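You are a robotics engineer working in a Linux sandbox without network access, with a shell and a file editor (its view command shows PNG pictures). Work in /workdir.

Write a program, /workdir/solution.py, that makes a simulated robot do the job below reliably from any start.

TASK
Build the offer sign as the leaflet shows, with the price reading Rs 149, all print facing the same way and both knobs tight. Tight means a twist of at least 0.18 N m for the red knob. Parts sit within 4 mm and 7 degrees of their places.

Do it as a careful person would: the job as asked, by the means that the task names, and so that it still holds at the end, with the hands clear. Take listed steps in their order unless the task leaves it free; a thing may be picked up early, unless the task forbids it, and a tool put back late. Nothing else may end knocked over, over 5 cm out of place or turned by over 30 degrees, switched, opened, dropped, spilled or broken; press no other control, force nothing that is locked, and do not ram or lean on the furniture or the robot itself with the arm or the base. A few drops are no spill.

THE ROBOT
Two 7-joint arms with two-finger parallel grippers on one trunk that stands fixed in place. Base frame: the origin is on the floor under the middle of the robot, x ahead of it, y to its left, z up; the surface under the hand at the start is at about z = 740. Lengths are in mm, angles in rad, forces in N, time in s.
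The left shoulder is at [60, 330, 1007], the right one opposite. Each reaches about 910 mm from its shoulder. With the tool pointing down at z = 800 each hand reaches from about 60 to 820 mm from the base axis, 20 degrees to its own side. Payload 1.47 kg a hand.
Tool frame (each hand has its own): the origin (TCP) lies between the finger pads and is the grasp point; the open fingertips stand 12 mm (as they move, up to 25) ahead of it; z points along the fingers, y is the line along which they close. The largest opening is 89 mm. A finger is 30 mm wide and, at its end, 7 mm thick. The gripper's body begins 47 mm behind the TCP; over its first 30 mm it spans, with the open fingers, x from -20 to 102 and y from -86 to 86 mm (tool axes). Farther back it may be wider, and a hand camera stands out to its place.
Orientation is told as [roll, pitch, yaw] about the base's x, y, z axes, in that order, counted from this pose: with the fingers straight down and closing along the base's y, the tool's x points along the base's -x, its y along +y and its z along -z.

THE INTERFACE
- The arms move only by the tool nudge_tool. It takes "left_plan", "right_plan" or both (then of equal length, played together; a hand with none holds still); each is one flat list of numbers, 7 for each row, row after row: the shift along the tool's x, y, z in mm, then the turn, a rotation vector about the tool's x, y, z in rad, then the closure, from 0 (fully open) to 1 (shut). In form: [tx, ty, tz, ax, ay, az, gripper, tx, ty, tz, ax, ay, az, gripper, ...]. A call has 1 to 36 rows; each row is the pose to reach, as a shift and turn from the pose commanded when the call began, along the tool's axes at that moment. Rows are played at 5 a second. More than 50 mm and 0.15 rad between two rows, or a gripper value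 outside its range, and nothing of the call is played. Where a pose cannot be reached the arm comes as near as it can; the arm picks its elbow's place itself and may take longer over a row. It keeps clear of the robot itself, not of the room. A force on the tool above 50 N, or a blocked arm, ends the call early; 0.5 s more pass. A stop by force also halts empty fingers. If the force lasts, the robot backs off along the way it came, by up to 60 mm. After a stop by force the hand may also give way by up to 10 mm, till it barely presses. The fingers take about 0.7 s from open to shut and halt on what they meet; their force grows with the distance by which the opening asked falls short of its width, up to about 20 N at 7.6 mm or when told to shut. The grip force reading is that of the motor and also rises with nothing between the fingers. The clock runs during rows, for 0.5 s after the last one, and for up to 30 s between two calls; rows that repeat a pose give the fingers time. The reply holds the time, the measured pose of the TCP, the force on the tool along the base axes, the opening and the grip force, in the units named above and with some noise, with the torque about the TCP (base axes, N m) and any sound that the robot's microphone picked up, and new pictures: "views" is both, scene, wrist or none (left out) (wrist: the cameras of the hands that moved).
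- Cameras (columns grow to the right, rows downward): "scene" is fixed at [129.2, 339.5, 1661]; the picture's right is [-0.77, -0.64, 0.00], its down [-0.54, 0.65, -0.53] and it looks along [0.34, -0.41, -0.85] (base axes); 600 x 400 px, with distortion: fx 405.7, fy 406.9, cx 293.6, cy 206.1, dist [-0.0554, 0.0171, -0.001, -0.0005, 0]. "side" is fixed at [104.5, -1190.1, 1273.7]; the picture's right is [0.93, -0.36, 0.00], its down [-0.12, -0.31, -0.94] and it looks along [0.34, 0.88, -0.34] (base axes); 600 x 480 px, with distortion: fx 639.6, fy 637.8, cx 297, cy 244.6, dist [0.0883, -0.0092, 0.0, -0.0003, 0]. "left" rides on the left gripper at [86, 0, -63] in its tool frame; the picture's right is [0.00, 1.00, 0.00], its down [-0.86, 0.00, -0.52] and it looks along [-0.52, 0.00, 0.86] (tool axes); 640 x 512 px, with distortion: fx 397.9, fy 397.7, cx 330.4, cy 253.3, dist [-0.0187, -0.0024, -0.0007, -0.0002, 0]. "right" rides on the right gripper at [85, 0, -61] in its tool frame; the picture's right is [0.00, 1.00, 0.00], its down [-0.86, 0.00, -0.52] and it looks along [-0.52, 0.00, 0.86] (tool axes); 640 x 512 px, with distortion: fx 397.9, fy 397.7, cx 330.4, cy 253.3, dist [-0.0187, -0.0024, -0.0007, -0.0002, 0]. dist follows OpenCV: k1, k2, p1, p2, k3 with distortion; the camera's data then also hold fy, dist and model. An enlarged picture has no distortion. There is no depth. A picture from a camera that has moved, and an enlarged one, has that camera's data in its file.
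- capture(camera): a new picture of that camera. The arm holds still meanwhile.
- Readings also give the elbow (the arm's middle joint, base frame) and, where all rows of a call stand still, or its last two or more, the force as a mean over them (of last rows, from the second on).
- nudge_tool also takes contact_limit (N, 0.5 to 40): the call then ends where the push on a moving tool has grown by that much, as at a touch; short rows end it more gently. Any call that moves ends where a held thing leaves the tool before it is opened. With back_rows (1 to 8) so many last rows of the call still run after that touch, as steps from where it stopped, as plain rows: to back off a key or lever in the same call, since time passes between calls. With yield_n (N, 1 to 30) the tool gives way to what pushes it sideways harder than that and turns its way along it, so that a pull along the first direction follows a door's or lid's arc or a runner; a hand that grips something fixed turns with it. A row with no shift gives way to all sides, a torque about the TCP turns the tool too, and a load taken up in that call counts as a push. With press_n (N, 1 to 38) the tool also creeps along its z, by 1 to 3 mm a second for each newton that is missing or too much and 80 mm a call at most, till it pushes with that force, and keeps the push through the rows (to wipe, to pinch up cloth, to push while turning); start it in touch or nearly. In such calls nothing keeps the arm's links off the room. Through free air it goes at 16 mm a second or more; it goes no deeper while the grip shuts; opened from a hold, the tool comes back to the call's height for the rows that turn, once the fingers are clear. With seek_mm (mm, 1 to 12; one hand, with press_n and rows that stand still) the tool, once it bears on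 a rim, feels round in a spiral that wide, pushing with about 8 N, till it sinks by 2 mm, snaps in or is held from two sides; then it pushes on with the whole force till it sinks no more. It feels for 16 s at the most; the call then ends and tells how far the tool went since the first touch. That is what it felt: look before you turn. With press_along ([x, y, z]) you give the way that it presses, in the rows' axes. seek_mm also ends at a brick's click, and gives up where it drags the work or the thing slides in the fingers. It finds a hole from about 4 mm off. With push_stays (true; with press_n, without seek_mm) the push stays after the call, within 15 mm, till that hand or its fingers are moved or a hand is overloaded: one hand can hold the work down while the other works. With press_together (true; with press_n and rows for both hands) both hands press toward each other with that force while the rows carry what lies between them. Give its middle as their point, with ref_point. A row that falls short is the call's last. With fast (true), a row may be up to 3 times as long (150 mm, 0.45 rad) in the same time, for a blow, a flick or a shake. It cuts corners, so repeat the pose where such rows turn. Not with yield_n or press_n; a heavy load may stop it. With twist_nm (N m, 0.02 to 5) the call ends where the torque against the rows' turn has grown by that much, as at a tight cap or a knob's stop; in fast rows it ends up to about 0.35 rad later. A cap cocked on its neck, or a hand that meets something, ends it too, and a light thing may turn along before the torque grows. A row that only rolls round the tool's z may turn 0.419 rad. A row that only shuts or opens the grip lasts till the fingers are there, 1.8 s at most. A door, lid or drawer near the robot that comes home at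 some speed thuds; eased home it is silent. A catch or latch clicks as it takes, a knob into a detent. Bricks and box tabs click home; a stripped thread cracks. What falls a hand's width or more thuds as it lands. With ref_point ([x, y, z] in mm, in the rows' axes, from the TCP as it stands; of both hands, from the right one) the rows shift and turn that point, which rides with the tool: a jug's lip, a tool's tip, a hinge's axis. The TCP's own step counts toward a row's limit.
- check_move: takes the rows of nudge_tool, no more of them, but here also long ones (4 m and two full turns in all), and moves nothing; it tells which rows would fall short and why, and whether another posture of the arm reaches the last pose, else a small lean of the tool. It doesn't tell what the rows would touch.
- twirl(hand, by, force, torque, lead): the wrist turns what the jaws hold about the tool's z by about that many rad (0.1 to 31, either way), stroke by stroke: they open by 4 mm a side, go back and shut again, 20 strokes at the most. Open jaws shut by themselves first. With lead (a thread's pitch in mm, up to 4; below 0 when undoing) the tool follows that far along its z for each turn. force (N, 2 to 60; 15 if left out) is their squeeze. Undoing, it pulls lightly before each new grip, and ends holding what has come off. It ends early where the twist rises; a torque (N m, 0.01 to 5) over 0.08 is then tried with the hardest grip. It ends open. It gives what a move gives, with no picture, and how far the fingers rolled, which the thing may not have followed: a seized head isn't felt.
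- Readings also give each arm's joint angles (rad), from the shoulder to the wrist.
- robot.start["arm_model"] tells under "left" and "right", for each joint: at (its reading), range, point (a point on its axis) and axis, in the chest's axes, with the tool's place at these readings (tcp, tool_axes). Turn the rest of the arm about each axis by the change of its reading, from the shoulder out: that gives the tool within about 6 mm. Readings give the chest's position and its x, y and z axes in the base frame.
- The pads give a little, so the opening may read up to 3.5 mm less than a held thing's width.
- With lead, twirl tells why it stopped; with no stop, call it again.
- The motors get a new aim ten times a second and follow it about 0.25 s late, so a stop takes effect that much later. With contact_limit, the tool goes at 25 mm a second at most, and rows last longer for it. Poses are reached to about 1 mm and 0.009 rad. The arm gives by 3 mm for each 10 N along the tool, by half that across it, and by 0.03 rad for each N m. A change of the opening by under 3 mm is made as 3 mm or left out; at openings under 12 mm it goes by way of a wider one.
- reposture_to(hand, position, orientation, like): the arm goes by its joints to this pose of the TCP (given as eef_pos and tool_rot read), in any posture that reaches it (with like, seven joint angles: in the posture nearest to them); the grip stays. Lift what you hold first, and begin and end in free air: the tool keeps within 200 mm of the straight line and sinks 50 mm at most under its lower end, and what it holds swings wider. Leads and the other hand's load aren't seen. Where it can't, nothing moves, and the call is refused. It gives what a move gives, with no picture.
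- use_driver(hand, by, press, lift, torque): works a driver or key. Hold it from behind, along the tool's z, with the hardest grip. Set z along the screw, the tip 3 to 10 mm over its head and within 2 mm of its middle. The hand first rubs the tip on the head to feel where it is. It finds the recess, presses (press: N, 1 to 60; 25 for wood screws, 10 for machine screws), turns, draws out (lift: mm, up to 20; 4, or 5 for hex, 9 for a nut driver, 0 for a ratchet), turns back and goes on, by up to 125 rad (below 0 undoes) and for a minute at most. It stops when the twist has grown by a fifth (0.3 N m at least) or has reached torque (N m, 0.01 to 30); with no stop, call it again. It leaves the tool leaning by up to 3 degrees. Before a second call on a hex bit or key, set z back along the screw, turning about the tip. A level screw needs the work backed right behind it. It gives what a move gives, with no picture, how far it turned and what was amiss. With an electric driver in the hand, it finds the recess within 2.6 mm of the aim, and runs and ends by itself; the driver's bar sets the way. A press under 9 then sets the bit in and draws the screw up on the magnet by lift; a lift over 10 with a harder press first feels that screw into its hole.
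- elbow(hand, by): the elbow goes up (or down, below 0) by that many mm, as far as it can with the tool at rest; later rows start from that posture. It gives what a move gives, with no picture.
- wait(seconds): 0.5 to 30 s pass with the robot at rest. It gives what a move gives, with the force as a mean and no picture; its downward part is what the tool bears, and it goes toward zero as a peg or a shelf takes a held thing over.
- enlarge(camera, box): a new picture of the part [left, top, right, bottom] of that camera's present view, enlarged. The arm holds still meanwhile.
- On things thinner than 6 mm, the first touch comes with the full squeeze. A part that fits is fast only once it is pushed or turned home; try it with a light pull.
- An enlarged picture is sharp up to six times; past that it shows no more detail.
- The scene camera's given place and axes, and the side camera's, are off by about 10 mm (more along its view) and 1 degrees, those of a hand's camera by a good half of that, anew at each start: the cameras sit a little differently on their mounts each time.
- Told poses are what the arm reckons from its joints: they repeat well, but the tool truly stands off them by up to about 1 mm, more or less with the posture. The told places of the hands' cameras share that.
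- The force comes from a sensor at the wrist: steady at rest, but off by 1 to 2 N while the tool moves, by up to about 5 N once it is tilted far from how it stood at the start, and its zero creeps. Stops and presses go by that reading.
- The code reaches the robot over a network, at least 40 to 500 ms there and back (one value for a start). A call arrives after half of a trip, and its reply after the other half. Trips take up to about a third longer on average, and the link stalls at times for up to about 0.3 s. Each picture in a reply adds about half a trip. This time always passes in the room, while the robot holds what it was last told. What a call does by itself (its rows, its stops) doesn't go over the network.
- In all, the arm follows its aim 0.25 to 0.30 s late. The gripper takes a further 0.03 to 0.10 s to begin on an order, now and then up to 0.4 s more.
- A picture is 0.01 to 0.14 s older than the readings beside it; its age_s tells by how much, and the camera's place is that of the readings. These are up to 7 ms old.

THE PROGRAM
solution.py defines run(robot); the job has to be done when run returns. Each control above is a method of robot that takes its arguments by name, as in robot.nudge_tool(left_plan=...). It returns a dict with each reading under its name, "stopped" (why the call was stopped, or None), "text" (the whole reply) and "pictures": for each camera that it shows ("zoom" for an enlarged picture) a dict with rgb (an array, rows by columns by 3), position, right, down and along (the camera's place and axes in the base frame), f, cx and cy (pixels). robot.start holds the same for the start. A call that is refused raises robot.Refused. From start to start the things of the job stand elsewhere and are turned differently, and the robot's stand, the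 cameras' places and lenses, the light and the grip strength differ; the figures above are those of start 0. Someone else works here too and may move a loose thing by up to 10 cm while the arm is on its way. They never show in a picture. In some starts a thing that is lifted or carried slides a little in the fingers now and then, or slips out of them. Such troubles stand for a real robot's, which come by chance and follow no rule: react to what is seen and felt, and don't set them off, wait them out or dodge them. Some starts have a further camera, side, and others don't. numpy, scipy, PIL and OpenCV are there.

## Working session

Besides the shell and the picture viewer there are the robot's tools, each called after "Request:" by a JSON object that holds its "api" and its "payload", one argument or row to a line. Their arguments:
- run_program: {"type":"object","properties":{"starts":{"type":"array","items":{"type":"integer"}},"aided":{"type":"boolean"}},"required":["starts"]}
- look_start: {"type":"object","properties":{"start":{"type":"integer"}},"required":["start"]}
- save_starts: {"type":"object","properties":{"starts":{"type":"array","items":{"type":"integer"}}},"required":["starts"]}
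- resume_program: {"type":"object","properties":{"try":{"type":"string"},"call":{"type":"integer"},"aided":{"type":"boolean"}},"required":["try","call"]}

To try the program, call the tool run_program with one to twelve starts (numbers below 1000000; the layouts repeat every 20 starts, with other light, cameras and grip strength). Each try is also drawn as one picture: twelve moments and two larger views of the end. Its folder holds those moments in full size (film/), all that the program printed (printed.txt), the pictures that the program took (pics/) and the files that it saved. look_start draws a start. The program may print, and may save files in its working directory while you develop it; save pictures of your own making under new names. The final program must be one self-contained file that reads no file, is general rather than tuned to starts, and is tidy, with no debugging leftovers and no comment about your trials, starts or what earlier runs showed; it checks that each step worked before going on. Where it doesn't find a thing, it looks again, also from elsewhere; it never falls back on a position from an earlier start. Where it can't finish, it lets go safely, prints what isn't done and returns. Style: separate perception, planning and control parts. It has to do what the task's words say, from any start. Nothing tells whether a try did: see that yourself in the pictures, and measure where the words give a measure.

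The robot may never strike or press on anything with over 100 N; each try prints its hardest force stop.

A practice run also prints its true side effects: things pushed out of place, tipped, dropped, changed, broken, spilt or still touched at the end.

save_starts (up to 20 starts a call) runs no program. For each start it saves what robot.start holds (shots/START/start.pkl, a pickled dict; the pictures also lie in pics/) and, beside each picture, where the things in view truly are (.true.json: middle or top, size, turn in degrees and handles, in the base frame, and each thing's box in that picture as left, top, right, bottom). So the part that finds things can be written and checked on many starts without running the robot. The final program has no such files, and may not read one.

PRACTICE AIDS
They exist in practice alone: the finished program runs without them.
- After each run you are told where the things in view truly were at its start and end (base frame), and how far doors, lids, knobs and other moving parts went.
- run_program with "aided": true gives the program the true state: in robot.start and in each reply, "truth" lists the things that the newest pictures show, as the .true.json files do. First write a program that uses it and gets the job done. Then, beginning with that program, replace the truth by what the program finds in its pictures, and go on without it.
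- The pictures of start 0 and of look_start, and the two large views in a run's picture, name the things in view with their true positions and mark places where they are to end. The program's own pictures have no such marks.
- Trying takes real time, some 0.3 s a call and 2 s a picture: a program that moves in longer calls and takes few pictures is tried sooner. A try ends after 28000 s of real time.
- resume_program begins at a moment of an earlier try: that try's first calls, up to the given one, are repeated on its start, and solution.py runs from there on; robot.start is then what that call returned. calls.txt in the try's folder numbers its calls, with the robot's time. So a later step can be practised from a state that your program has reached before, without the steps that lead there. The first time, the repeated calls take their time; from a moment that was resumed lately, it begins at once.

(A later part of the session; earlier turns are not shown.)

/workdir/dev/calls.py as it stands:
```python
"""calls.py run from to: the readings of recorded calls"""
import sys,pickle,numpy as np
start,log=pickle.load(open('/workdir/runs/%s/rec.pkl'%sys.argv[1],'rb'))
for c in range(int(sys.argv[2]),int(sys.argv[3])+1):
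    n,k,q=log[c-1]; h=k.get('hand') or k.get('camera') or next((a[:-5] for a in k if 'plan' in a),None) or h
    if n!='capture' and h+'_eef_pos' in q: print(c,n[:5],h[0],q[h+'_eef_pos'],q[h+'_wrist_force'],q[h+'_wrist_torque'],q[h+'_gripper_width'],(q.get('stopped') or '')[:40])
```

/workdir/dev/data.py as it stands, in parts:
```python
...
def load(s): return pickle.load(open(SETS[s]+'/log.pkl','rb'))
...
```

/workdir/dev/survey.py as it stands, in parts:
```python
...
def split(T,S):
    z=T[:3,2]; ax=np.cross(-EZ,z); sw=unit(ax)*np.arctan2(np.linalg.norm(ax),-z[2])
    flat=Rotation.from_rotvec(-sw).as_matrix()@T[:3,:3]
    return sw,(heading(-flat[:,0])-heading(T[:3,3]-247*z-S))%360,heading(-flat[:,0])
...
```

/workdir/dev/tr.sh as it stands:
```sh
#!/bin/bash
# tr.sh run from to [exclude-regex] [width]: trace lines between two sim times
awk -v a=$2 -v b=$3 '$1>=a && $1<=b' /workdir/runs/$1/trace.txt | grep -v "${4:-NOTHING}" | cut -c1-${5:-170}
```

Request:
{"api": "run_program", "payload": {
  "starts": [71,72,73,74,75,76,77,78,79]
}}

```text
start 71: the program ran to its end; ended at 1300 s after 712 calls; force stops 0; side effects: none; picture: runs/032_start71/film.png
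truly, at the start (base frame, mm): sign foot middle [532.0, 82.0, 757.0], turned -16.0 degrees; sign post middle [426.0, 347.0, 824.0], turned -106.0 degrees; sign post middle [493.0, 328.0, 824.0], turned -106.0 degrees; red price rail middle [583.0, 475.0, 763.0], turned -178.0 degrees; rupee price block middle [491.0, -157.0, 781.0], turned -97.0 degrees; one price block middle [575.0, -92.0, 781.0], turned -97.0 degrees; four price block middle [557.0, -235.0, 781.0], turned -97.0 degrees; nine price block middle [501.0, -82.0, 781.0], turned -97.0 degrees; black top rail middle [512.0, 395.0, 768.0], turned -16.0 degrees; offer poster middle [638.0, -172.0, 781.0], turned -97.0 degrees; red knob middle [440.0, -107.0, 754.0], turned 83.0 degrees; red knob middle [430.0, -186.0, 754.0], turned 83.0 degrees; seven price block middle [482.0, -228.0, 781.0], turned -97.0 degrees; five price block middle [566.0, -163.0, 781.0], turned -97.0 degrees; price block tray middle [531.0, -159.0, 752.0], turned -97.0 degrees; sign frame tray middle [513.0, 400.0, 754.0], turned -106.0 degrees
truly, at the end (base frame, mm): sign foot middle [515.0, 80.0, 757.0], turned -22.0 degrees; sign post middle [422.0, 117.0, 830.0], turned -115.0 degrees; sign post middle [607.0, 42.0, 830.0], turned 64.0 degrees; red price rail middle [515.0, 80.0, 815.0], turned -22.0 degrees; rupee price block middle [460.0, 102.0, 846.0], turned -21.0 degrees; one price block middle [498.0, 87.0, 846.0], turned -21.0 degrees; four price block middle [534.0, 73.0, 846.0], turned -22.0 degrees; nine price block middle [573.0, 57.0, 846.0], turned -22.0 degrees; black top rail middle [514.0, 80.0, 900.0], turned -22.0 degrees; offer poster middle [512.0, 8.0, 752.0], turned -32.0 degrees; red knob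 middle [607.0, 42.0, 905.0], turned 35.0 degrees; red knob middle [422.0, 117.0, 905.0], turned 43.0 degrees; sign frame tray middle [513.0, 400.0, 754.0], turned -106.0 degrees; seven price block middle [482.0, -228.0, 781.0], turned -97.0 degrees
1258s insert !! the right arm stopped: out of reach
1261s recover !! the right arm stopped: out of reach
1264s recover !! the right arm stopped: out of reach
1266s recover !! the right arm stopped: out of reach
1269s recover !! the right arm stopped: out of reach
1271s recover !! the right arm stopped: out of reach
1274s recover !! the right arm stopped: out of reach
1276s recover !! the right arm stopped: out of reach
1279s recover !! the right arm stopped: out of reach
1282s recover !! the right arm stopped: out of reach
1284s recover !! the right arm stopped: out of reach
Stopped, as the right arm stopped: out of reach. Not done: fit the poster, check the sign.
sim 1299s cpu 55s calls 712

start 72: the program ran to its end; ended at 1281 s after 706 calls; force stops 0; side effects: none; picture: runs/032_start72/film.png
truly, at the start (base frame, mm): sign foot middle [576.0, -115.0, 757.0], turned 166.0 degrees; sign post middle [504.0, 113.0, 824.0], turned -89.0 degrees; sign post middle [574.0, 114.0, 824.0], turned -89.0 degrees; red price rail middle [513.0, 283.0, 762.0], turned -14.0 degrees; rupee price block middle [546.0, -389.0, 781.0], turned -103.0 degrees; one price block middle [636.0, -333.0, 781.0], turned -103.0 degrees; four price block middle [604.0, -473.0, 781.0], turned -103.0 degrees; nine price block middle [563.0, -316.0, 781.0], turned -103.0 degrees; black top rail middle [654.0, 99.0, 764.0], turned -98.0 degrees; offer poster middle [690.0, -419.0, 781.0], turned -103.0 degrees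; red knob middle [500.0, -335.0, 754.0], turned 77.0 degrees; red knob middle [482.0, -413.0, 754.0], turned 77.0 degrees; seven price block middle [530.0, -460.0, 781.0], turned -103.0 degrees; five price block middle [620.0, -403.0, 781.0], turned -103.0 degrees; price block tray middle [586.0, -395.0, 752.0], turned -103.0 degrees; sign frame tray middle [572.0, 189.0, 754.0], turned -89.0 degrees
truly, at the end (base frame, mm): sign foot middle [438.0, -110.0, 757.0], turned 95.0 degrees; sign post middle [430.0, -10.0, 830.0], turned 1.0 degrees; sign post middle [446.0, -210.0, 830.0], turned -179.0 degrees; red price rail middle [438.0, -110.0, 815.0], turned 94.0 degrees; rupee price block middle [444.0, -170.0, 846.0], turned 94.0 degrees; one price block middle [440.0, -129.0, 846.0], turned 94.0 degrees; four price block middle [437.0, -91.0, 846.0], turned 94.0 degrees; nine price block middle [434.0, -49.0, 846.0], turned 94.0 degrees; black top rail middle [437.0, -111.0, 900.0], turned -85.0 degrees; offer poster middle [437.0, -110.0, 932.0], turned 94.0 degrees; red knob middle [446.0, -210.0, 905.0], turned 158.0 degrees; red knob middle [430.0, -10.0, 905.0], turned 143.0 degrees; seven price block middle [529.0, -459.0, 781.0], turned -103.0 degrees; five price block middle [619.0, -403.0, 781.0], turned -103.0 degrees; price block tray middle [584.0, -395.0, 752.0], turned -103.0 degrees
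The sign is built.
sim 1281s cpu 56s calls 706

start 73: the program ran to its end; ended at 1215 s after 662 calls; force stops 0; side effects: none; picture: runs/032_start73/film.png
truly, at the start (base frame, mm): sign foot middle [494.0, -35.0, 757.0], turned -120.0 degrees; sign post middle [445.0, 178.0, 824.0], turned -95.0 degrees; sign post middle [514.0, 173.0, 824.0], turned -95.0 degrees; red price rail middle [568.0, 304.0, 763.0], turned 2.0 degrees; rupee price block middle [489.0, -303.0, 781.0], turned -91.0 degrees; one price block middle [566.0, -230.0, 781.0], turned -91.0 degrees; four price block middle [628.0, -437.0, 773.0], turned 172.0 degrees; nine price block middle [491.0, -228.0, 781.0], turned -91.0 degrees; black top rail middle [616.0, 223.0, 767.0], turned -177.0 degrees; offer poster middle [636.0, -303.0, 781.0], turned -91.0 degrees; red knob middle [433.0, -259.0, 754.0], turned 89.0 degrees; red knob middle [432.0, -339.0, 754.0], turned 89.0 degrees; seven price block middle [488.0, -375.0, 781.0], turned -91.0 degrees; five price block middle [564.0, -302.0, 781.0], turned -91.0 degrees; sign frame tray middle [521.0, 247.0, 754.0], turned -95.0 degrees; price block tray middle [529.0, -301.0, 752.0], turned -91.0 degrees
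truly, at the end (base frame, mm): sign foot middle [494.0, -35.0, 757.0], turned -120.0 degrees; sign post middle [443.0, -122.0, 830.0], turned -124.0 degrees; sign post middle [544.0, 51.0, 830.0], turned 147.0 degrees; red price rail middle [494.0, -35.0, 815.0], turned -120.0 degrees; rupee price block middle [523.0, 16.0, 846.0], turned -119.0 degrees; one price block middle [503.0, -19.0, 846.0], turned -120.0 degrees; four price block middle [484.0, -52.0, 846.0], turned -120.0 degrees; nine price block middle [462.0, -89.0, 846.0], turned -119.0 degrees; black top rail middle [494.0, -35.0, 900.0], turned 60.0 degrees; offer poster middle [495.0, -34.0, 932.0], turned -120.0 degrees; red knob middle [443.0, -122.0, 905.0], turned 117.0 degrees; red knob middle [544.0, 52.0, 905.0], turned 118.0 degrees; seven price block middle [487.0, -375.0, 781.0], turned -91.0 degrees; five price block middle [563.0, -302.0, 781.0], turned -91.0 degrees; price block tray middle [528.0, -301.0, 752.0], turned -91.0 degrees; sign frame tray middle [521.0, 247.0, 754.0], turned -95.0 degrees
486s pick !! the fingers didn't close on the top rail
The sign is built.
sim 1215s cpu 57s calls 662

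start 74: the program ran to its end; ended at 1442 s after 714 calls; force stops 0; side effects: sign four on the floor; picture: runs/032_start74/film.png
truly, at the start (base frame, mm): sign foot middle [654.0, 37.0, 757.0], turned -92.0 degrees; sign post middle [545.0, 220.0, 824.0], turned -90.0 degrees; sign post middle [615.0, 220.0, 824.0], turned -90.0 degrees; red price rail middle [609.0, 418.0, 758.0], turned 149.0 degrees; rupee price block middle [572.0, -271.0, 781.0], turned -95.0 degrees; one price block middle [654.0, -203.0, 781.0], turned -95.0 degrees; four price block middle [640.0, -347.0, 781.0], turned -95.0 degrees; nine price block middle [579.0, -196.0, 781.0], turned -95.0 degrees; black top rail middle [700.0, 291.0, 767.0], turned -165.0 degrees; offer poster middle [719.0, -282.0, 781.0], turned -95.0 degrees; red knob middle [520.0, -222.0, 754.0], turned 85.0 degrees; red knob middle [512.0, -302.0, 754.0], turned 85.0 degrees; sign frame tray middle [615.0, 295.0, 754.0], turned -90.0 degrees; seven price block middle [565.0, -342.0, 781.0], turned -95.0 degrees
truly, at the end (base frame, mm): sign foot middle [535.0, 18.0, 757.0], turned -65.0 degrees; sign post middle [492.0, 109.0, 830.0], turned -158.0 degrees; sign post middle [578.0, -72.0, 830.0], turned 21.0 degrees; red price rail middle [535.0, 18.0, 815.0], turned -65.0 degrees; rupee price block middle [510.0, 72.0, 846.0], turned -64.0 degrees; one price block middle [527.0, 35.0, 846.0], turned -65.0 degrees; four price block middle [277.0, -217.0, 10.0], turned 36.0 degrees; nine price block middle [562.0, -38.0, 846.0], turned -64.0 degrees; black top rail middle [535.0, 18.0, 900.0], turned 116.0 degrees; offer poster middle [536.0, 17.0, 932.0], turned -64.0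 degrees; red knob middle [578.0, -72.0, 905.0], turned -10.0 degrees; red knob middle [492.0, 109.0, 905.0], turned -1.0 degrees; seven price block middle [564.0, -342.0, 781.0], turned -96.0 degrees
The sign is built.
sim 1442s cpu 55s calls 714

start 75: the program ran to its end; ended at 709 s after 413 calls; force stops 0; side effects: none; picture: runs/032_start75/film.png
truly, at the start (base frame, mm): sign foot middle [589.0, 67.0, 757.0], turned 3.0 degrees; sign post middle [553.0, 300.0, 824.0], turned -101.0 degrees; sign post middle [621.0, 287.0, 824.0], turned -101.0 degrees; red price rail middle [648.0, 425.0, 763.0], turned -11.0 degrees; rupee price block middle [593.0, -227.0, 781.0], turned -99.0 degrees; one price block middle [680.0, -165.0, 781.0], turned -99.0 degrees; four price block middle [696.0, -314.0, 766.0], turned -99.0 degrees; nine price block middle [606.0, -153.0, 781.0], turned -99.0 degrees; black top rail middle [635.0, 356.0, 768.0], turned -11.0 degrees; offer poster middle [741.0, -248.0, 781.0], turned -99.0 degrees; red knob middle [544.0, -175.0, 754.0], turned 81.0 degrees; red knob middle [531.0, -254.0, 754.0], turned 81.0 degrees; seven price block middle [581.0, -298.0, 781.0], turned -99.0 degrees; five price block middle [668.0, -236.0, 781.0], turned -99.0 degrees; price block tray middle [633.0, -230.0, 752.0], turned -99.0 degrees
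truly, at the end (base frame, mm): sign foot middle [545.0, 30.0, 757.0], turned -47.0 degrees; sign post middle [476.0, 103.0, 830.0], turned -137.0 degrees; sign post middle [613.0, -42.0, 830.0], turned -47.0 degrees; red price rail middle [544.0, 30.0, 815.0], turned -47.0 degrees; rupee price block middle [504.0, 73.0, 846.0], turned -47.0 degrees; one price block middle [680.0, -165.0, 781.0], turned -99.0 degrees; four price block middle [696.0, -314.0, 766.0], turned -99.0 degrees; nine price block middle [606.0, -153.0, 781.0], turned -99.0 degrees; black top rail middle [634.0, 356.0, 768.0], turned -11.0 degrees; offer poster middle [741.0, -248.0, 781.0], turned -99.0 degrees; red knob middle [544.0, -175.0, 754.0], turned 81.0 degrees; red knob middle [531.0, -254.0, 754.0], turned 81.0 degrees; seven price block middle [581.0, -298.0, 781.0], turned -99.0 degrees
200s insert !! the left arm stopped: stopped in row 12 (left hand): the held thing left the tool; the commanded pose is now the measured one
321s pick !! the left arm stopped: stopped in row 3 (left hand): the held thing left the tool; the commanded pose is now the measured one
676s confirm !! the right arm stopped: out of reach
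679s recover !! the right arm stopped: out of reach
682s recover !! the right arm stopped: out of reach
686s recover !! the right arm stopped: out of reach
689s recover !! the right arm stopped: out of reach
692s recover !! the right arm stopped: out of reach
695s recover !! the right arm stopped: out of reach
698s recover !! the right arm stopped: out of reach
702s recover !! the right arm stopped: out of reach
705s recover !! the right arm stopped: out of reach
Stopped, as the right arm stopped: out of reach. Not done: fit the Rs, fit the 1, fit the 4, fit the 9, fit the top rail, fit the knob, tighten the knob, fit the knob, tighten the knob, fit the poster, check the sign.
sim 708s cpu 60s calls 413

start 76: the program ran to its end; ended at 922 s after 579 calls; force stops 0; side effects: none; picture: runs/032_start76/film.png
truly, at the start (base frame, mm): sign foot middle [618.0, -9.0, 757.0], turned -31.0 degrees; sign post middle [562.0, 225.0, 824.0], turned -95.0 degrees; sign post middle [632.0, 219.0, 824.0], turned -95.0 degrees; red price rail middle [678.0, 375.0, 763.0], turned 166.0 degrees; rupee price block middle [574.0, -261.0, 781.0], turned -93.0 degrees; one price block middle [652.0, -189.0, 781.0], turned -93.0 degrees; four price block middle [666.0, -413.0, 750.0], turned -3.0 degrees; nine price block middle [577.0, -186.0, 781.0], turned -93.0 degrees; black top rail middle [638.0, 289.0, 768.0], turned -5.0 degrees; offer poster middle [721.0, -265.0, 781.0], turned -93.0 degrees; red knob middle [519.0, -215.0, 754.0], turned 87.0 degrees; red knob middle [515.0, -295.0, 754.0], turned 87.0 degrees; seven price block middle [570.0, -333.0, 781.0], turned -93.0 degrees; five price block middle [649.0, -261.0, 781.0], turned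 -93.0 degrees; price block tray middle [614.0, -260.0, 752.0], turned -93.0 degrees; sign frame tray middle [638.0, 294.0, 754.0], turned -95.0 degrees
truly, at the end (base frame, mm): sign foot middle [498.0, -6.0, 757.0], turned -80.0 degrees; sign post middle [480.0, 93.0, 830.0], turned -80.0 degrees; sign post middle [517.0, -104.0, 830.0], turned -80.0 degrees; red price rail middle [499.0, -5.0, 815.0], turned -80.0 degrees; rupee price block middle [488.0, 53.0, 846.0], turned -79.0 degrees; one price block middle [495.0, 13.0, 846.0], turned -80.0 degrees; four price block middle [580.0, -439.0, 773.0], turned 100.0 degrees; nine price block middle [577.0, -186.0, 781.0], turned -93.0 degrees; black top rail middle [638.0, 289.0, 768.0], turned -5.0 degrees; offer poster middle [721.0, -265.0, 781.0], turned -93.0 degrees; red knob middle [519.0, -215.0, 754.0], turned 87.0 degrees; red knob middle [515.0, -295.0, 754.0], turned 87.0 degrees; seven price block middle [570.0, -333.0, 781.0], turned -93.0 degrees
Stopped, as nothing came of it. Not done: fit the 4, fit the 9, fit the top rail, fit the knob, tighten the knob, fit the knob, tighten the knob, fit the poster, check the sign.
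sim 922s cpu 60s calls 579

start 77: the program ran to its end; ended at 839 s after 500 calls; force stops 0; side effects: none; picture: runs/032_start77/film.png
truly, at the start (base frame, mm): sign foot middle [559.0, 75.0, 757.0], turned 171.0 degrees; sign post middle [494.0, 304.0, 824.0], turned -113.0 degrees; sign post middle [558.0, 277.0, 824.0], turned -113.0 degrees; red price rail middle [613.0, 406.0, 763.0], turned -23.0 degrees; rupee price block middle [510.0, -202.0, 781.0], turned -92.0 degrees; one price block middle [588.0, -130.0, 781.0], turned -92.0 degrees; four price block middle [653.0, -367.0, 750.0], turned 25.0 degrees; nine price block middle [513.0, -127.0, 781.0], turned -92.0 degrees; black top rail middle [579.0, 352.0, 768.0], turned 162.0 degrees; offer poster middle [657.0, -205.0, 781.0], turned -92.0 degrees; red knob middle [455.0, -157.0, 754.0], turned 88.0 degrees; red knob middle [452.0, -237.0, 754.0], turned 88.0 degrees; seven price block middle [507.0, -274.0, 781.0], turned -92.0 degrees; five price block middle [585.0, -202.0, 781.0], turned -92.0 degrees; price block tray middle [550.0, -201.0, 752.0], turned -92.0 degrees; sign frame tray middle [587.0, 346.0, 754.0], turned -113.0 degrees
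truly, at the end (base frame, mm): sign foot middle [533.0, 55.0, 757.0], turned 154.0 degrees; sign post middle [623.0, 12.0, 830.0], turned 154.0 degrees; sign post middle [443.0, 98.0, 830.0], turned -26.0 degrees; red price rail middle [533.0, 55.0, 815.0], turned 154.0 degrees; rupee price block middle [587.0, 29.0, 846.0], turned 154.0 degrees; one price block middle [550.0, 47.0, 846.0], turned 154.0 degrees; four price block middle [579.0, -420.0, 773.0], turned 54.0 degrees; nine price block middle [513.0, -127.0, 781.0], turned -92.0 degrees; black top rail middle [579.0, 352.0, 768.0], turned 162.0 degrees; offer poster middle [657.0, -205.0, 781.0], turned -92.0 degrees; red knob middle [455.0, -157.0, 754.0], turned 88.0 degrees; red knob middle [452.0, -237.0, 754.0], turned 88.0 degrees; seven price block middle [507.0, -274.0, 781.0], turned -92.0 degrees; sign frame tray middle [587.0, 346.0, 754.0], turned -113.0 degrees
Stopped, as nothing came of it. Not done: fit the 4, fit the 9, fit the top rail, fit the knob, tighten the knob, fit the knob, tighten the knob, fit the poster, check the sign.
sim 839s cpu 53s calls 500

start 78: the program ran to its end; ended at 1394 s after 726 calls; force stops 0; side effects: none; picture: runs/032_start78/film.png
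truly, at the start (base frame, mm): sign foot middle [616.0, -44.0, 757.0], turned -47.0 degrees; sign post middle [550.0, 161.0, 824.0], turned -83.0 degrees; sign post middle [620.0, 170.0, 824.0], turned -83.0 degrees; red price rail middle [538.0, 308.0, 763.0], turned 174.0 degrees; rupee price block middle [570.0, -303.0, 781.0], turned -91.0 degrees; one price block middle [646.0, -229.0, 781.0], turned -91.0 degrees; four price block middle [682.0, -385.0, 779.0], turned 121.0 degrees; nine price block middle [571.0, -228.0, 781.0], turned -91.0 degrees; black top rail middle [611.0, 239.0, 768.0], turned 7.0 degrees; offer poster middle [717.0, -302.0, 781.0], turned -91.0 degrees; red knob middle [513.0, -259.0, 754.0], turned 89.0 degrees; red knob middle [512.0, -339.0, 754.0], turned 89.0 degrees; seven price block middle [568.0, -375.0, 781.0], turned -91.0 degrees; five price block middle [645.0, -301.0, 781.0], turned -91.0 degrees; price block tray middle [610.0, -300.0, 752.0], turned -91.0 degrees; sign frame tray middle [610.0, 244.0, 754.0], turned -83.0 degrees
truly, at the end (base frame, mm): sign foot middle [536.0, -38.0, 757.0], turned -96.0 degrees; sign post middle [547.0, 61.0, 830.0], turned 171.0 degrees; sign post middle [525.0, -137.0, 830.0], turned 170.0 degrees; red price rail middle [536.0, -38.0, 815.0], turned -96.0 degrees; rupee price block middle [542.0, 21.0, 846.0], turned -96.0 degrees; one price block middle [537.0, -19.0, 846.0], turned -95.0 degrees; four price block middle [534.0, -58.0, 846.0], turned -98.0 degrees; nine price block middle [529.0, -100.0, 846.0], turned -97.0 degrees; black top rail middle [536.0, -38.0, 900.0], turned -96.0 degrees; offer poster middle [537.0, -38.0, 932.0], turned -96.0 degrees; red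 knob middle [547.0, 61.0, 905.0], turned 146.0 degrees; red knob middle [525.0, -137.0, 905.0], turned 141.0 degrees; seven price block middle [568.0, -375.0, 781.0], turned -91.0 degrees
229s pick !! the post doesn't come free
The sign is built.
sim 1394s cpu 59s calls 726

start 79: the program ran to its end; ended at 1250 s after 651 calls; force stops 0; side effects: none; picture: runs/032_start79/film.png
truly, at the start (base frame, mm): sign foot middle [611.0, 22.0, 757.0], turned 8.0 degrees; sign post middle [474.0, 273.0, 824.0], turned -93.0 degrees; sign post middle [543.0, 269.0, 824.0], turned -93.0 degrees; red price rail middle [552.0, 409.0, 763.0], turned -3.0 degrees; rupee price block middle [505.0, -226.0, 781.0], turned -93.0 degrees; one price block middle [584.0, -155.0, 781.0], turned -93.0 degrees; four price block middle [605.0, -313.0, 780.0], turned 159.0 degrees; nine price block middle [509.0, -151.0, 781.0], turned -93.0 degrees; black top rail middle [548.0, 339.0, 768.0], turned -3.0 degrees; offer poster middle [652.0, -230.0, 781.0], turned -93.0 degrees; red knob middle [450.0, -180.0, 754.0], turned 87.0 degrees; red knob middle [446.0, -260.0, 754.0], turned 87.0 degrees; five price block middle [580.0, -227.0, 781.0], turned -93.0 degrees; seven price block middle [501.0, -298.0, 781.0], turned -93.0 degrees; price block tray middle [545.0, -225.0, 752.0], turned -93.0 degrees; sign frame tray middle [548.0, 344.0, 754.0], turned -93.0 degrees
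truly, at the end (base frame, mm): sign foot middle [535.0, 29.0, 757.0], turned 0.0 degrees; sign post middle [435.0, 30.0, 830.0], turned 176.0 degrees; sign post middle [635.0, 28.0, 830.0], turned 86.0 degrees; red price rail middle [535.0, 29.0, 815.0], turned 0.0 degrees; rupee price block middle [475.0, 29.0, 846.0], turned 1.0 degrees; one price block middle [517.0, 28.0, 846.0], turned 0.0 degrees; four price block middle [555.0, 28.0, 846.0], turned -1.0 degrees; nine price block middle [597.0, 28.0, 846.0], turned -1.0 degrees; black top rail middle [535.0, 28.0, 900.0], turned 0.0 degrees; offer poster middle [535.0, 29.0, 932.0], turned 0.0 degrees; red knob middle [435.0, 30.0, 905.0], turned 62.0 degrees; red knob middle [635.0, 28.0, 905.0], turned -120.0 degrees; seven price block middle [500.0, -298.0, 781.0], turned -93.0 degrees; sign frame tray middle [548.0, 344.0, 754.0], turned -93.0 degrees
The sign is built.
sim 1250s cpu 55s calls 651
```

```bash
cd /workdir; dev/tr.sh 032_start71 1225 1266 NOTHING 260; python dev/calls.py 032_start71 672 688 | cut -c1-200
```

```text
 1226 #671 p78  = wrench [1.9, 0.0, 0.3, 0.04, -0.17, 0.25] at [616.1, 41.9, 931.2] w27.2
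 1228 #672 p78  = set_fingers 36 -> 36.4 0.0N
 1230 #673 p78 install poster top rail [0,0,10]
 1230 #673 p78  park left
 1233 #674 p78   unwind
 1237 #675 p78  pick poster@[637.0, -172.2, 778.3] y-97 l1 G([0, 0, 73] a[0.0, 0.0, -1.0] w1)
 1242 #678 p79   follow poster s0.92 c1.00 [0.92 0.83 0.94 1.  ] [ 94  99  94 202] d [0.  0.9 0.2] [2.5 0.  0.1]
 1248 #681 p79   = wrench [-1.0, 0.1, 0.1, -0.05, -0.15, 0.02] at [637.7, -172.3, 815.8] w24.1
 1249 #682 p79   = set_fingers 0 -> 0.7 23.2N
 1252 #684 p79   = wrench [-0.8, 0.2, -0.2, -0.06, -0.13, 0.01] at [638.0, -172.4, 834.0] w0.7
 1254 #687 p80  insert top rail@[514.8, 79.5, 900.1] y-21 l0 [0.0, 0.0, 10.0]
 1258 #688 p80   >> nudge_tool {} right hand out of reach, approached as far as the arm can: row 14 (row 14: joint 1 at its end (1 is at the shoulder); short by 10.0 mm and 0.052 rad)
 1258 #688 p80   !! Setback the right arm stopped: out of reach
 1258 #688 p80 recover
 1261 #690 p80  >> nudge_tool {} right hand out of reach, approached as far as the arm can: row 1 (row 1: joint 1 at its end (1 is at the shoulder); short by 12.0 mm and 0.0 rad)
 1261 #690 p80  !! Setback the right arm stopped: out of reach
 1261 #690 p80 recover
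 1264 #692 p80  >> nudge_tool {} right hand out of reach, approached as far as the arm can: row 1 (row 1: joint 1 at its end (1 is at the shoulder); short by 12.0 mm and 0.0 rad)
 1264 #692 p80  !! Setback the right arm stopped: out of reach
 1264 #692 p80 recover
 1266 #694 p80  >> nudge_tool {} right hand out of reach, approached as far as the arm can: row 1 (row 1: joint 1 at its end (1 is at the shoulder); short by 12.0 mm and 0.0 rad)
 1266 #694 p80  !! Setback the right arm stopped: out of reach
 1266 #694 p80 recover
672 nudge l [616.1, 42.4, 930.8] [-0.8, 0.7, 0.7] [-0.1, -0.13, 0.03] 36.4 
673 nudge l [616.1, 42.4, 986.4] [-0.6, 0.3, 0.6] [-0.05, -0.1, 0.02] 36.4 
674 nudge l [328.4, 479.3, 1079.5] [-0.7, 0.0, 0.3] [0.0, -0.1, 0.02] 36.4 
675 repos l [327.9, 479.5, 1079.5] [-0.7, 0.4, 0.4] [-0.06, -0.11, 0.03] 36.4 
676 nudge r [636.9, -171.8, 870.2] [-1.0, 0.0, -0.1] [-0.03, -0.15, 0.01] 24.1 
677 wait r [636.7, -171.9, 870.1] [-0.9, 0.0, -0.1] [-0.04, -0.14, 0.01] 24.1 
679 nudge r [637.4, -172.7, 869.9] [-0.8, 0.0, 0.0] [-0.03, -0.12, 0.01] 24.1 
680 nudge r [637.6, -172.2, 815.6] [-0.9, 0.1, 0.1] [-0.05, -0.14, 0.02] 24.1 
681 wait r [637.7, -172.3, 815.8] [-1.0, 0.1, 0.1] [-0.05, -0.15, 0.02] 24.1 
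682 nudge r [637.9, -172.4, 815.8] [-0.3, 0.1, 0.1] [-0.04, -0.18, 0.04] 0.7 
683 nudge r [638.1, -172.3, 834.1] [-0.8, 0.2, -0.2] [-0.06, -0.13, 0.01] 0.7 
684 wait r [638.0, -172.4, 834.0] [-0.8, 0.2, -0.2] [-0.06, -0.13, 0.01] 0.7 
685 nudge r [637.9, -172.1, 849.9] [-0.8, 0.1, -0.1] [-0.05, -0.13, 0.01] 0.7 
686 wait r [637.8, -172.2, 849.7] [-0.8, 0.1, -0.2] [-0.06, -0.12, 0.01] 0.7 
688 nudge r [531.1, 45.4, 1034.5] [-0.8, -0.1, -0.4] [-0.02, -0.13, 0.01] 0.7 
```

```bash
cd /workdir; dev/tr.sh 032_start75 655 682 NOTHING 300
```

```text
  655 #368 p71   follow Rs s0.74 c1.00 [0.95] [35] d [ 0.6 -0.  -0. ] [-0.  -0.3 -0. ]
  655 #368 p71  insert price rail@[544.0, 29.9, 814.6] y-46 l0 [-59.7, 0.0, 6.0]
  659 #371 p72   follow Rs s0.75 c1.00 [0.97] [35] d [ 0.  -0.1 -0.5] [ 0.  -0.5 -0.1]
  659 #371 p72   follow foot s0.79 c1.00 [0.86] [113] d [-0.   0.9  0.1] [ 0.  -0.   0.1]
  659 #371 p72   follow price rail s0.91 c1.00 [0.99] [115] d [-0.7 -0.1  0. ] [-0.   0.   0.1]
  665 #375 p73   follow Rs s0.71 c1.00 [0.96] [29] d [ 0.5 -0.  -0.6] [-0.   0.5 -0. ]
  665 #375 p73   follow foot s0.83 c1.00 [0.88] [154] d [0.2 0.1 0. ] [0. 0. 0.]
  665 #375 p73   follow price rail s0.88 c1.00 [0.97] [103] d [-0.2 -0.2  0.1] [-0.  -0.  -0.1]
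  667 #377 p73   = wrench [0.1, -0.5, 0.3, 0.08, 0.02, 0.01] at [503.9, 73.6, 893.6] w20.0
  670 #379 p73   = wrench [-0.1, -0.5, 0.4, 0.08, 0.0, 0.01] at [504.1, 73.1, 883.9] w20.0
  672 #381 p73   = set_fingers 44 -> 43.9 0.1N
  672 #381 p73  confirm Rs@[503.0, 74.4, 845.7] y-46 l0
  676 #385 p74   >> nudge_tool {} right hand out of reach, approached as far as the arm can: row 4 (row 4: joint 1 at its end (1 is at the shoulder); short by 10.0 mm and 0.122 rad)
  676 #385 p74   !! Setback the right arm stopped: out of reach
  676 #385 p74 recover
  678 #387 p74  = set_fingers 89 -> 88.7 0.1N
  679 #388 p74  >> nudge_tool {} right hand out of reach, approached as far as the arm can: row 1 (row 1: joint 1 at its end (1 is at the shoulder); short by 15.0 mm and 0.0 rad)
  679 #388 p74  !! Setback the right arm stopped: out of reach
  679 #388 p74 recover
  682 #390 p74  = set_fingers 89 -> 88.7 0.1N
  682 #391 p74  >> nudge_tool {} right hand out of reach, approached as far as the arm can: row 1 (row 1: joint 1 at its end (1 is at the shoulder); short by 15.0 mm and 0.0 rad)
  682 #391 p74  !! Setback the right arm stopped: out of reach
  682 #391 p74 recover
```

```bash
cd /workdir; cat > dev/joints.py <<'E'
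"""joints.py run hand [from to] [step]: joint angles over the calls"""
import sys,pickle,numpy as np
start,log=pickle.load(open('/workdir/runs/%s/rec.pkl'%sys.argv[1],'rb')); h=sys.argv[2]
a,b=(int(sys.argv[3]),int(sys.argv[4])) if len(sys.argv)>3 else (1,len(log)); last=None
for c in range(a,b+1):
    n,k,q=log[c-1]
    j=q.get(h+'_joint angles')
    if j is not None and (last is None or np.abs(np.array(j)-last).max()>float(sys.argv[5] if len(sys.argv)>5 else 0.3)):
        last=np.array(j); print(c,n[:5],np.round(q[h+'_eef_pos']).astype(int).tolist(),np.round(q[h+'_tool_rot'],1).tolist(),np.round(j,2).tolist(),np.round(q[h+'_elbow']).astype(int).tolist())
E
python dev/joints.py 032_start71 right 200 712 0.5 | tail -14; echo;  python dev/joints.py 032_start75 right 1 390 0.5 | tail -14
```

```text
446 nudge [417, 124, 931] [-0.0, -0.0, 2.1] [1.33, 0.43, -0.52, 1.64, 0.24, 1.12, 1.77] [124, -177, 1254]
448 nudge [412, 116, 931] [-0.0, -0.0, -2.9] [1.16, 0.37, -0.3, 1.68, 0.12, 1.11, 0.58] [135, -196, 1262]
449 nudge [417, 124, 931] [-0.0, -0.0, 2.1] [1.31, 0.43, -0.49, 1.64, 0.22, 1.12, 1.78] [126, -179, 1255]
451 nudge [412, 115, 931] [-0.0, -0.0, -2.9] [1.18, 0.37, -0.33, 1.68, 0.14, 1.11, 0.57] [134, -195, 1262]
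452 nudge [416, 125, 931] [-0.0, -0.0, 2.1] [1.3, 0.43, -0.48, 1.64, 0.21, 1.13, 1.78] [127, -179, 1254]
454 nudge [412, 115, 931] [0.0, 0.0, -2.9] [1.16, 0.37, -0.3, 1.68, 0.12, 1.11, 0.58] [135, -196, 1262]
455 nudge [416, 124, 931] [-0.0, -0.0, 2.1] [1.31, 0.43, -0.49, 1.64, 0.22, 1.13, 1.77] [126, -178, 1254]
457 nudge [413, 115, 930] [0.0, -0.0, -2.9] [1.14, 0.37, -0.28, 1.68, 0.11, 1.11, 0.59] [137, -197, 1262]
458 nudge [416, 125, 930] [-0.0, -0.0, 2.1] [1.3, 0.43, -0.48, 1.64, 0.22, 1.13, 1.78] [127, -178, 1254]
460 nudge [412, 115, 930] [-0.0, -0.0, -2.9] [1.16, 0.37, -0.31, 1.68, 0.13, 1.11, 0.58] [135, -196, 1262]
484 nudge [331, -480, 1080] [-0.0, -0.0, -1.6] [0.93, -1.09, -0.76, 2.16, -0.69, 1.85, -1.28] [-55, -546, 1177]
676 nudge [637, -172, 870] [0.0, -0.0, -1.7] [2.63, -0.85, -2.05, 1.57, -0.79, 1.22, -0.72] [288, -405, 1183]
688 nudge [531, 45, 1034] [0.0, 0.0, -0.6] [3.06, -0.96, -1.61, 1.18, -0.98, 1.75, -1.44] [304, -297, 1174]
712 nudge [332, -480, 1081] [-0.0, 0.0, -1.6] [1.18, -1.28, -0.75, 2.12, -0.82, 2.04, -1.1] [-10, -593, 1127]

258 nudge [748, -63, 870] [-0.2, 0.3, -2.7] [0.64, 1.0, -0.66, 1.02, 0.88, 1.13, -0.51] [295, -194, 1129]
259 nudge [759, -34, 827] [0.0, 0.4, -2.0] [0.61, 1.1, -0.56, 0.96, 0.91, 1.02, -1.17] [306, -192, 1102]
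279 nudge [658, -22, 931] [0.0, 0.1, -0.6] [0.7, 0.88, -0.51, 0.91, 0.44, 1.46, -2.22] [272, -185, 1157]
282 nudge [677, -66, 931] [0.0, -0.0, 3.1] [0.8, 0.98, -0.88, 0.9, 0.68, 1.53, 0.15] [272, -172, 1143]
283 nudge [690, -94, 931] [-0.0, 0.1, 1.5] [0.83, 1.07, -1.12, 0.88, 0.85, 1.58, 1.74] [276, -165, 1128]
289 nudge [658, -58, 1025] [0.0, 0.1, -2.6] [0.9, 0.77, -0.91, 1.02, 0.6, 1.5, -0.39] [233, -177, 1194]
290 nudge [617, 36, 1024] [0.0, -0.1, -0.4] [0.9, 0.76, -0.58, 0.9, 0.3, 1.49, -2.31] [227, -165, 1190]
293 nudge [751, -41, 826] [-0.0, 0.8, -2.0] [0.49, 0.9, -0.31, 1.34, 1.33, 0.78, -1.73] [298, -221, 1149]
305 nudge [631, -28, 922] [0.3, -0.5, -1.2] [1.44, 0.76, -1.03, 1.68, 0.12, 0.75, -1.5] [134, -116, 1200]
318 nudge [631, -7, 993] [0.0, 0.1, -2.0] [0.97, 0.8, -0.87, 1.04, 0.62, 1.49, -0.87] [226, -161, 1187]
321 nudge [329, -480, 1080] [-0.0, 0.0, -1.6] [0.91, -1.08, -0.76, 2.17, -0.68, 1.84, -1.28] [-59, -543, 1178]
354 nudge [491, -255, 940] [-0.0, -0.2, -0.4] [1.71, -0.84, -1.23, 2.31, -1.07, 1.27, -1.72] [139, -528, 1215]
357 nudge [593, -227, 869] [0.0, -0.0, -1.7] [2.33, -0.79, -1.88, 1.83, -0.83, 1.18, -0.67] [248, -456, 1201]
369 nudge [503, 74, 957] [0.0, 0.0, -0.8] [3.04, -0.9, -1.79, 1.42, -0.87, 1.48, -1.12] [301, -303, 1180]
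```

```bash
cd /workdir; grep -n "install 4" runs/032_start74/trace.txt; grep -n "install 9" runs/032_start74/trace.txt;  awk '/install 4/{f=1} /install 9/{f=0} f' runs/032_start74/trace.txt | cut -c1-190; tail -12 runs/032_start74/trace.txt | cut -c1-200; grep -i "thud\|sound\|heard" runs/032_start74/trace.txt | cut -c1-200
```

```text
134:  505 #254 p52 install 4 price rail [19.4,0,6]
154:  555 #285 p58 install 9 price rail [61.9,0,6]
  505 #254 p52 install 4 price rail [19.4,0,6]
  505 #254 p52  pick 4@[641.2, -346.9, 780.9] y-95 l0 G([0, 0, 66] a[0.0, 0.0, -1.0] w20)
  511 #257 p53   follow 4 s0.78 c1.00 [0.95 0.76 0.72 0.83] [63 68 55 47] d [ 0.2 -0.   0. ] [-0.1 -0.4 -0.1]
  517 #260 p53   = wrench [0.8, 0.3, 0.4, -0.04, 0.13, 0.0] at [641.2, -346.4, 813.7] w43.6
  519 #261 p53   = set_fingers 0 -> 20.0 28.5N
  522 #263 p53   = wrench [0.9, 0.1, 0.5, -0.01, 0.13, 0.0] at [641.6, -346.6, 831.8] w20.0
  525 #266 p54   follow 4 s0.85 c1.00 [0.97] [66] d [ 1.   0.1 -0.6] [-0.2 -0.5 -0. ]
  525 #266 p54  insert price rail@[535.8, 19.1, 814.7] y-64 l0 [19.4, 0.0, 6.0]
  531 #269 p55   follow 4 s0.72 c1.00 [0.83] [66] d [-0.1 -0.  -0.1] [ 0.5 -0.1  0.1]
  531 #269 p55   follow foot s0.82 c1.00 [0.91] [97] d [ 0.  -0.1  0.1] [ 0.   0.  -0.2]
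  531 #269 p55   follow price rail s0.69 c1.00 [0.99] [23] d [0.4 0.  0. ] [-0. -0. -0.]
  538 #273 p56   follow 4 s0.67 c1.00 [0.86] [35] d [ 0.5  0.1 -0.8] [-0.1  1.3  0.1]
  538 #273 p56   follow foot s0.83 c1.00 [0.89] [137] d [ 0.  -0.2  0.1] [ 0.  0. -0.]
  538 #273 p56   follow price rail s0.00 c1.00 [0.] [0] d [0. 0. 0.] [-0.  0. -0.]
  541 #275 p56   = wrench [1.0, 0.2, 0.6, -0.03, 0.14, 0.0] at [544.3, 0.4, 894.1] w20.0
  544 #277 p56   = wrench [0.3, 0.4, 0.3, -0.03, 0.07, 0.0] at [544.4, 0.3, 883.1] w20.0
  547 #279 p56   = set_fingers 44 -> 44.0 0.1N
  547 #279 p56  confirm 4@[544.1, 1.0, 845.7] y-64 l0
  555 #285 p58   follow foot s0.86 c1.00 [0.92 0.86] [145 120] d [0.  0.3 0.2] [0.  0.  0.2]
  555 #285 p58   follow 4 s0.71 c1.00 [0.91 0.75] [25 54] d [ 1.4  0.4 -0.3] [ 0.2  0.5 -0.2]
 1405 #695 p82   = wrench [0.6, 0.2, 0.6, -0.03, 0.1, -0.01] at [535.6, 18.2, 991.8] w0.8
 1408 #697 p82   = wrench [0.8, -0.3, 0.8, 0.05, 0.13, 0.0] at [535.7, 18.5, 981.9] w0.8
 1411 #699 p82   = set_fingers 24 -> 24.0 0.0N
 1411 #699 p82  confirm poster@[536.1, 17.7, 932.2] y-64 l0
 1419 #705 p84   follow foot s0.77 c1.00 [0.95 0.65] [103  85] d [-0.4  0.5  0.2] [0.  0.  0.1]
 1419 #705 p84   follow poster s0.83 c1.00 [0.96 0.73] [198 158] d [ 0.3 -0.2  1. ] [-0.1 -0.   0. ]
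 1419 #705 p84 inspect
 1435 #712 p86  follow foot s0.76 c1.00 [0.78 0.8 ] [126 107] d [ 1.1 -0.4  0. ] [-0.  -0.  -0.1]
 1435 #712 p86  gone? top rail@[536.4, 17.2, 900.2] y-64 l0 False s0.81 c1.00 [192. 199.]
 1435 #712 p86  gone? knob@[492.2, 107.9, 905.0] y-64 l0 False s0.76 c1.00 [74. 32.]
 1435 #712 p86  gone? knob@[577.7, -74.0, 905.0] y-64 l0 False s0.77 c1.00 [74. 36.]
 1435 #712 p86 park right
  744 #387 p74   >> wait {'seconds': 0.5} heard: thud, thud, thud
```

View /workdir/runs/032_start74/film.png

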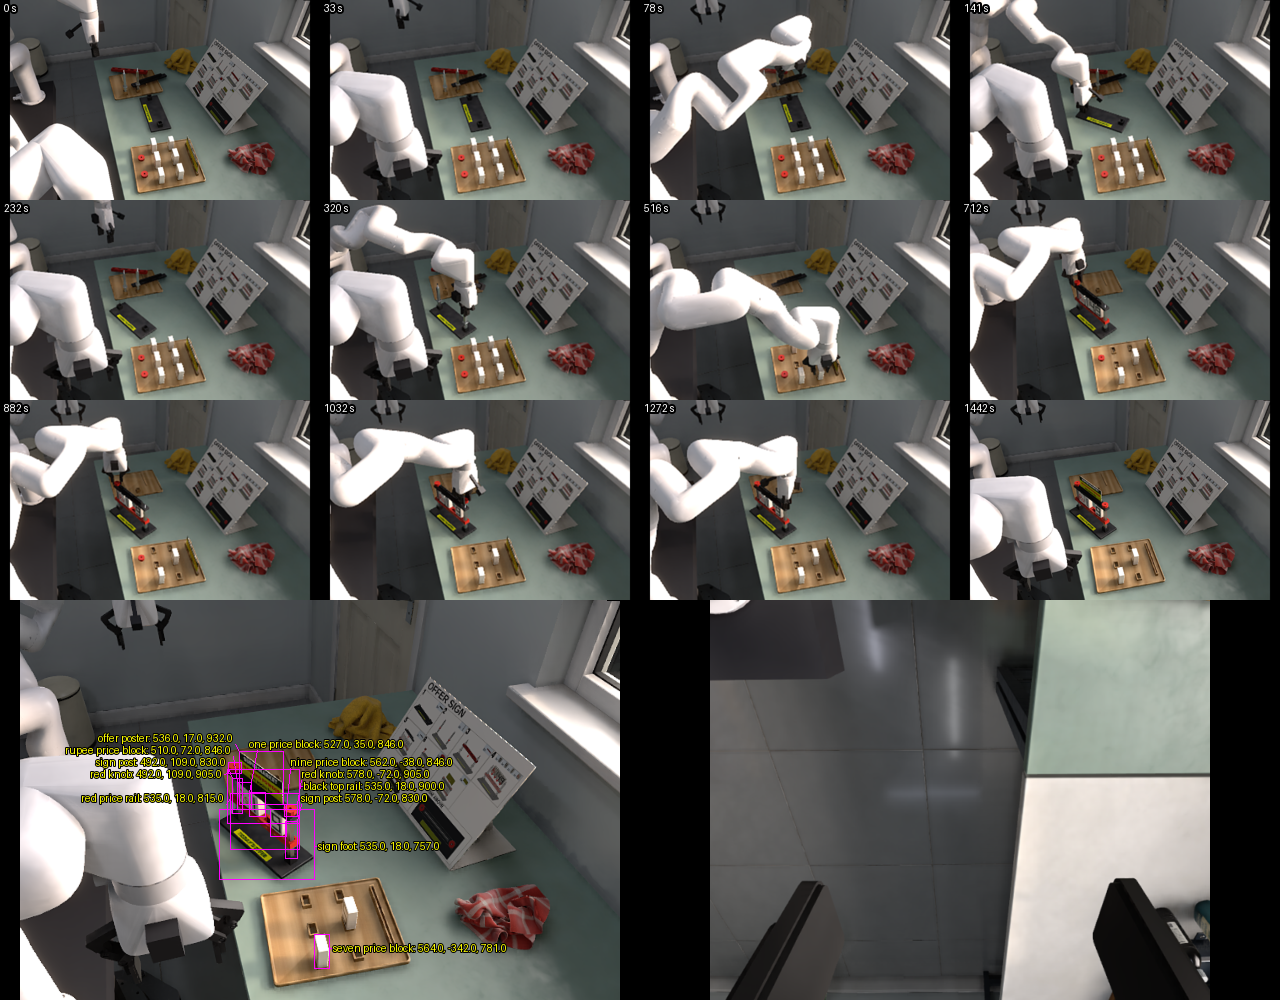

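```bash
cd /workdir; dev/tr.sh 032_start74 600 750 "wrench" 200; python dev/calls.py 032_start74 366 392 | cut -c1-200
```

```text
  600 #311 p62   = set_fingers 44 -> 44.0 0.1N
  600 #311 p62  confirm 9@[562.8, -39.0, 845.8] y-64 l0
  608 #317 p64   follow foot s0.84 c1.00 [0.95 0.78] [150 125] d [-0.2  0.3  0.2] [0.  0.  0.1]
  608 #317 p64   follow 9 s0.69 c1.00 [0.94 0.65] [36 57] d [-0.2  0.1 -0.1] [ 0.2  0.  -0. ]
  608 #317 p64 install top rail foot [0,0,147]
  608 #317 p64  park right
  613 #318 p64  pick top rail@[699.9, 290.1, 767.7] y15 l2 G([0, 0, 37] a[0.0, 0.0, -1.0] w10)
  619 #321 p65   follow top rail s0.82 c1.00 [0.92 0.8  0.7  0.87] [248 217 198 356] d [-0.  -0.  -0.2] [-0.4  0.  -0. ]
  627 #325 p65   = set_fingers 0 -> 9.6 27.2N
  633 #330 p66   follow top rail s0.67 c1.00 [0.7] [262] d [-0.3 -0.  -0.1] [-0.2 -0.1  0. ]
  633 #330 p66  insert foot@[535.9, 17.6, 757.0] y-64 l0 [0.0, 0.0, 147.0]
  640 #333 p67   follow top rail s0.70 c1.00 [0.73] [253] d [ 1.  -0.1  0.2] [-0.  -0.2  0. ]
  640 #333 p67   follow foot s0.84 c1.00 [0.96] [71] d [-0.6 -1.4 -0. ] [0. 0. 0.]
  650 #339 p67   = set_fingers 30 -> 30.0 0.1N
  650 #339 p67  confirm top rail@[534.4, 17.5, 900.0] y-64 l0
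  658 #345 p69   follow foot s0.80 c1.00 [0.99 0.71] [101 116] d [-0.   0.1  0.1] [0.  0.  0.1]
  658 #345 p69   follow top rail s0.48 c0.57 [0.93 0.8 ] [341 438] d [0.  0.  0.5] [ 0.1 -0.   0.1]
  658 #345 p69 install knob top rail [-100.0,0,16.2]
  658 #345 p69  park left
  662 #346 p69  pick knob@[512.0, -302.4, 753.8] y-3 l0 G([0, 0, 32] a[0.0, 0.0, -1.0] w27)
  668 #349 p70   follow knob s0.83 c1.00 [0.88 0.86 0.88 0.88] [40 38 40 75] d [ 0.1 -0.2 -0. ] [ 0.1  0.1 -0.6]
  676 #353 p70   = set_fingers 0 -> 28.0 28.2N
  682 #358 p71   follow knob s0.86 c1.00 [0.92] [126] d [ 0.4  0.3 -0.6] [-0.   0.9  0.4]
  682 #358 p71  insert top rail@[534.6, 17.5, 900.0] y-64 l0 [-100.0, 0.0, 16.2]
  689 #361 p72   follow knob s0.86 c1.00 [0.93] [126] d [ 0.5  0.1 -0.7] [0.  0.2 0.5]
  689 #361 p72   follow foot s0.86 c1.00 [0.99] [63] d [1.  1.4 0.1] [-0.   0.   0.1]
  689 #361 p72   follow top rail s0.84 c1.00 [0.88] [197] d [-0.4 -0.5  0.1] [ 0.1  0.  -0. ]
  697 #366 p72   = set_fingers 45 -> 44.8 0.0N
  697 #366 p72  confirm knob@[492.4, 107.6, 911.3] y-64 l0
  704 #372 p74   follow foot s0.77 c1.00 [1.   0.74] [44 84] d [-0.6 -0.   0.1] [ 0.   0.  -0.1]
  704 #372 p74   follow knob s0.84 c1.00 [0.93 0.86] [75 75] d [0.1 0.4 0.2] [ 0.3  0.  -0.5]
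  704 #372 p74 tighten knob@[492.3, 108.1, 911.3] y-64 l0 top rail@[535.4, 17.9, 900.1] y-64 l0
  744 #387 p74   >> wait {'seconds': 0.5} heard: thud, thud, thud
366 nudge r [492.1, 109.1, 934.8] [0.9, 0.7, 1.1] [-0.12, 0.14, 0.01] 44.8 
367 nudge r [491.8, 108.8, 989.3] [1.1, 0.5, 0.7] [-0.08, 0.16, 0.01] 44.8 
368 wait r [491.8, 108.8, 989.3] [1.2, 0.6, 0.8] [-0.1, 0.19, 0.0] 44.8 
370 nudge r [521.4, 101.1, 1074.6] [0.4, 0.6, 0.7] [-0.09, 0.08, 0.0] 88.8 
371 wait r [521.3, 101.2, 1074.5] [0.5, 0.6, 0.7] [-0.09, 0.1, 0.0] 88.8 
373 nudge r [488.8, 115.9, 960.5] [0.8, 0.6, 0.7] [-0.09, 0.12, 0.0] 38.0 
374 nudge r [489.3, 115.6, 930.4] [0.6, 0.7, 1.0] [-0.1, 0.09, 0.01] 38.0 
375 wait r [489.3, 115.7, 930.7] [0.6, 0.7, 0.9] [-0.1, 0.09, 0.0] 38.0 
376 nudge r [485.5, 112.0, 930.5] [1.2, 1.0, 0.8] [-0.15, 0.18, 0.01] 28.0 
377 nudge r [494.0, 116.0, 930.3] [0.7, 0.4, 0.9] [-0.06, 0.05, 0.03] 28.0 
378 wait r [493.9, 116.1, 930.3] [0.7, 0.5, 1.1] [-0.09, 0.05, 0.02] 28.0 
379 nudge r [485.0, 112.0, 930.0] [1.1, 0.9, 0.7] [-0.11, 0.15, 0.0] 28.0 
380 nudge r [494.0, 116.4, 929.9] [1.2, 0.5, 0.8] [-0.1, 0.08, 0.02] 28.0 
381 wait r [494.1, 116.3, 929.7] [1.1, 0.7, 0.7] [-0.1, 0.07, 0.01] 28.0 
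382 nudge r [485.7, 112.4, 930.5] [0.7, 0.4, 0.5] [-0.04, 0.11, 0.01] 28.0 
383 nudge r [494.1, 116.0, 930.2] [1.5, 0.5, 0.6] [-0.14, 0.03, 0.02] 28.0 
384 wait r [494.0, 115.9, 930.2] [1.4, 0.5, 0.6] [-0.11, 0.02, 0.02] 28.0 
385 nudge r [485.0, 112.3, 930.0] [1.3, 0.2, 0.9] [-0.06, 0.16, 0.0] 28.0 
386 nudge r [493.8, 116.0, 929.8] [1.2, 0.6, 1.2] [-0.05, 0.11, 0.01] 28.0 
387 wait r [493.6, 116.0, 929.8] [1.2, 0.4, 1.3] [-0.02, 0.12, 0.01] 28.0 
388 nudge r [485.6, 112.3, 930.7] [0.9, 0.1, 0.9] [-0.1, 0.11, 0.0] 28.0 
389 nudge r [494.0, 116.2, 930.6] [1.2, 0.5, 0.3] [-0.08, 0.1, 0.01] 28.0 
390 wait r [494.0, 116.2, 930.6] [1.3, 0.5, 0.3] [-0.07, 0.12, 0.01] 28.0 
391 nudge r [485.1, 112.3, 930.0] [1.7, 0.0, 0.9] [-0.04, 0.12, 0.01] 28.0 
392 nudge r [493.8, 115.8, 930.3] [2.6, 0.1, 0.8] [-0.12, -0.11, 0.03] 28.0 
```

```bash
cd /workdir; cat > solution.py <<'E'
import pickle
def run(robot):
    s,L=pickle.load(open('/workdir/runs/032_start74/rec.pkl','rb'))
    def show(r): print(r['clock'],[(t['name'][:4],t['centre'],t['yaw'],t['tilt']) for t in r.get('truth',[]) if t['name'].startswith(('four','one','nine'))], [l for l in r['text'].split('\n') if 'heard' in l])
    show(robot.start)
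    for n,k,q in L[384:390]:
        r=getattr(robot,n)(**k); show(r)
    show(robot.capture(camera='scene'))
E
grep -n "^38[3-8]\b" runs/032_start74/calls.txt | cut -c1-150
```

```text
383:383 734.6 s nudge_tool
384:384 735.9 s wait
385:385 740.0 s nudge_tool
386:386 742.7 s nudge_tool
387:387 744.0 s wait
388:388 747.9 s nudge_tool
```

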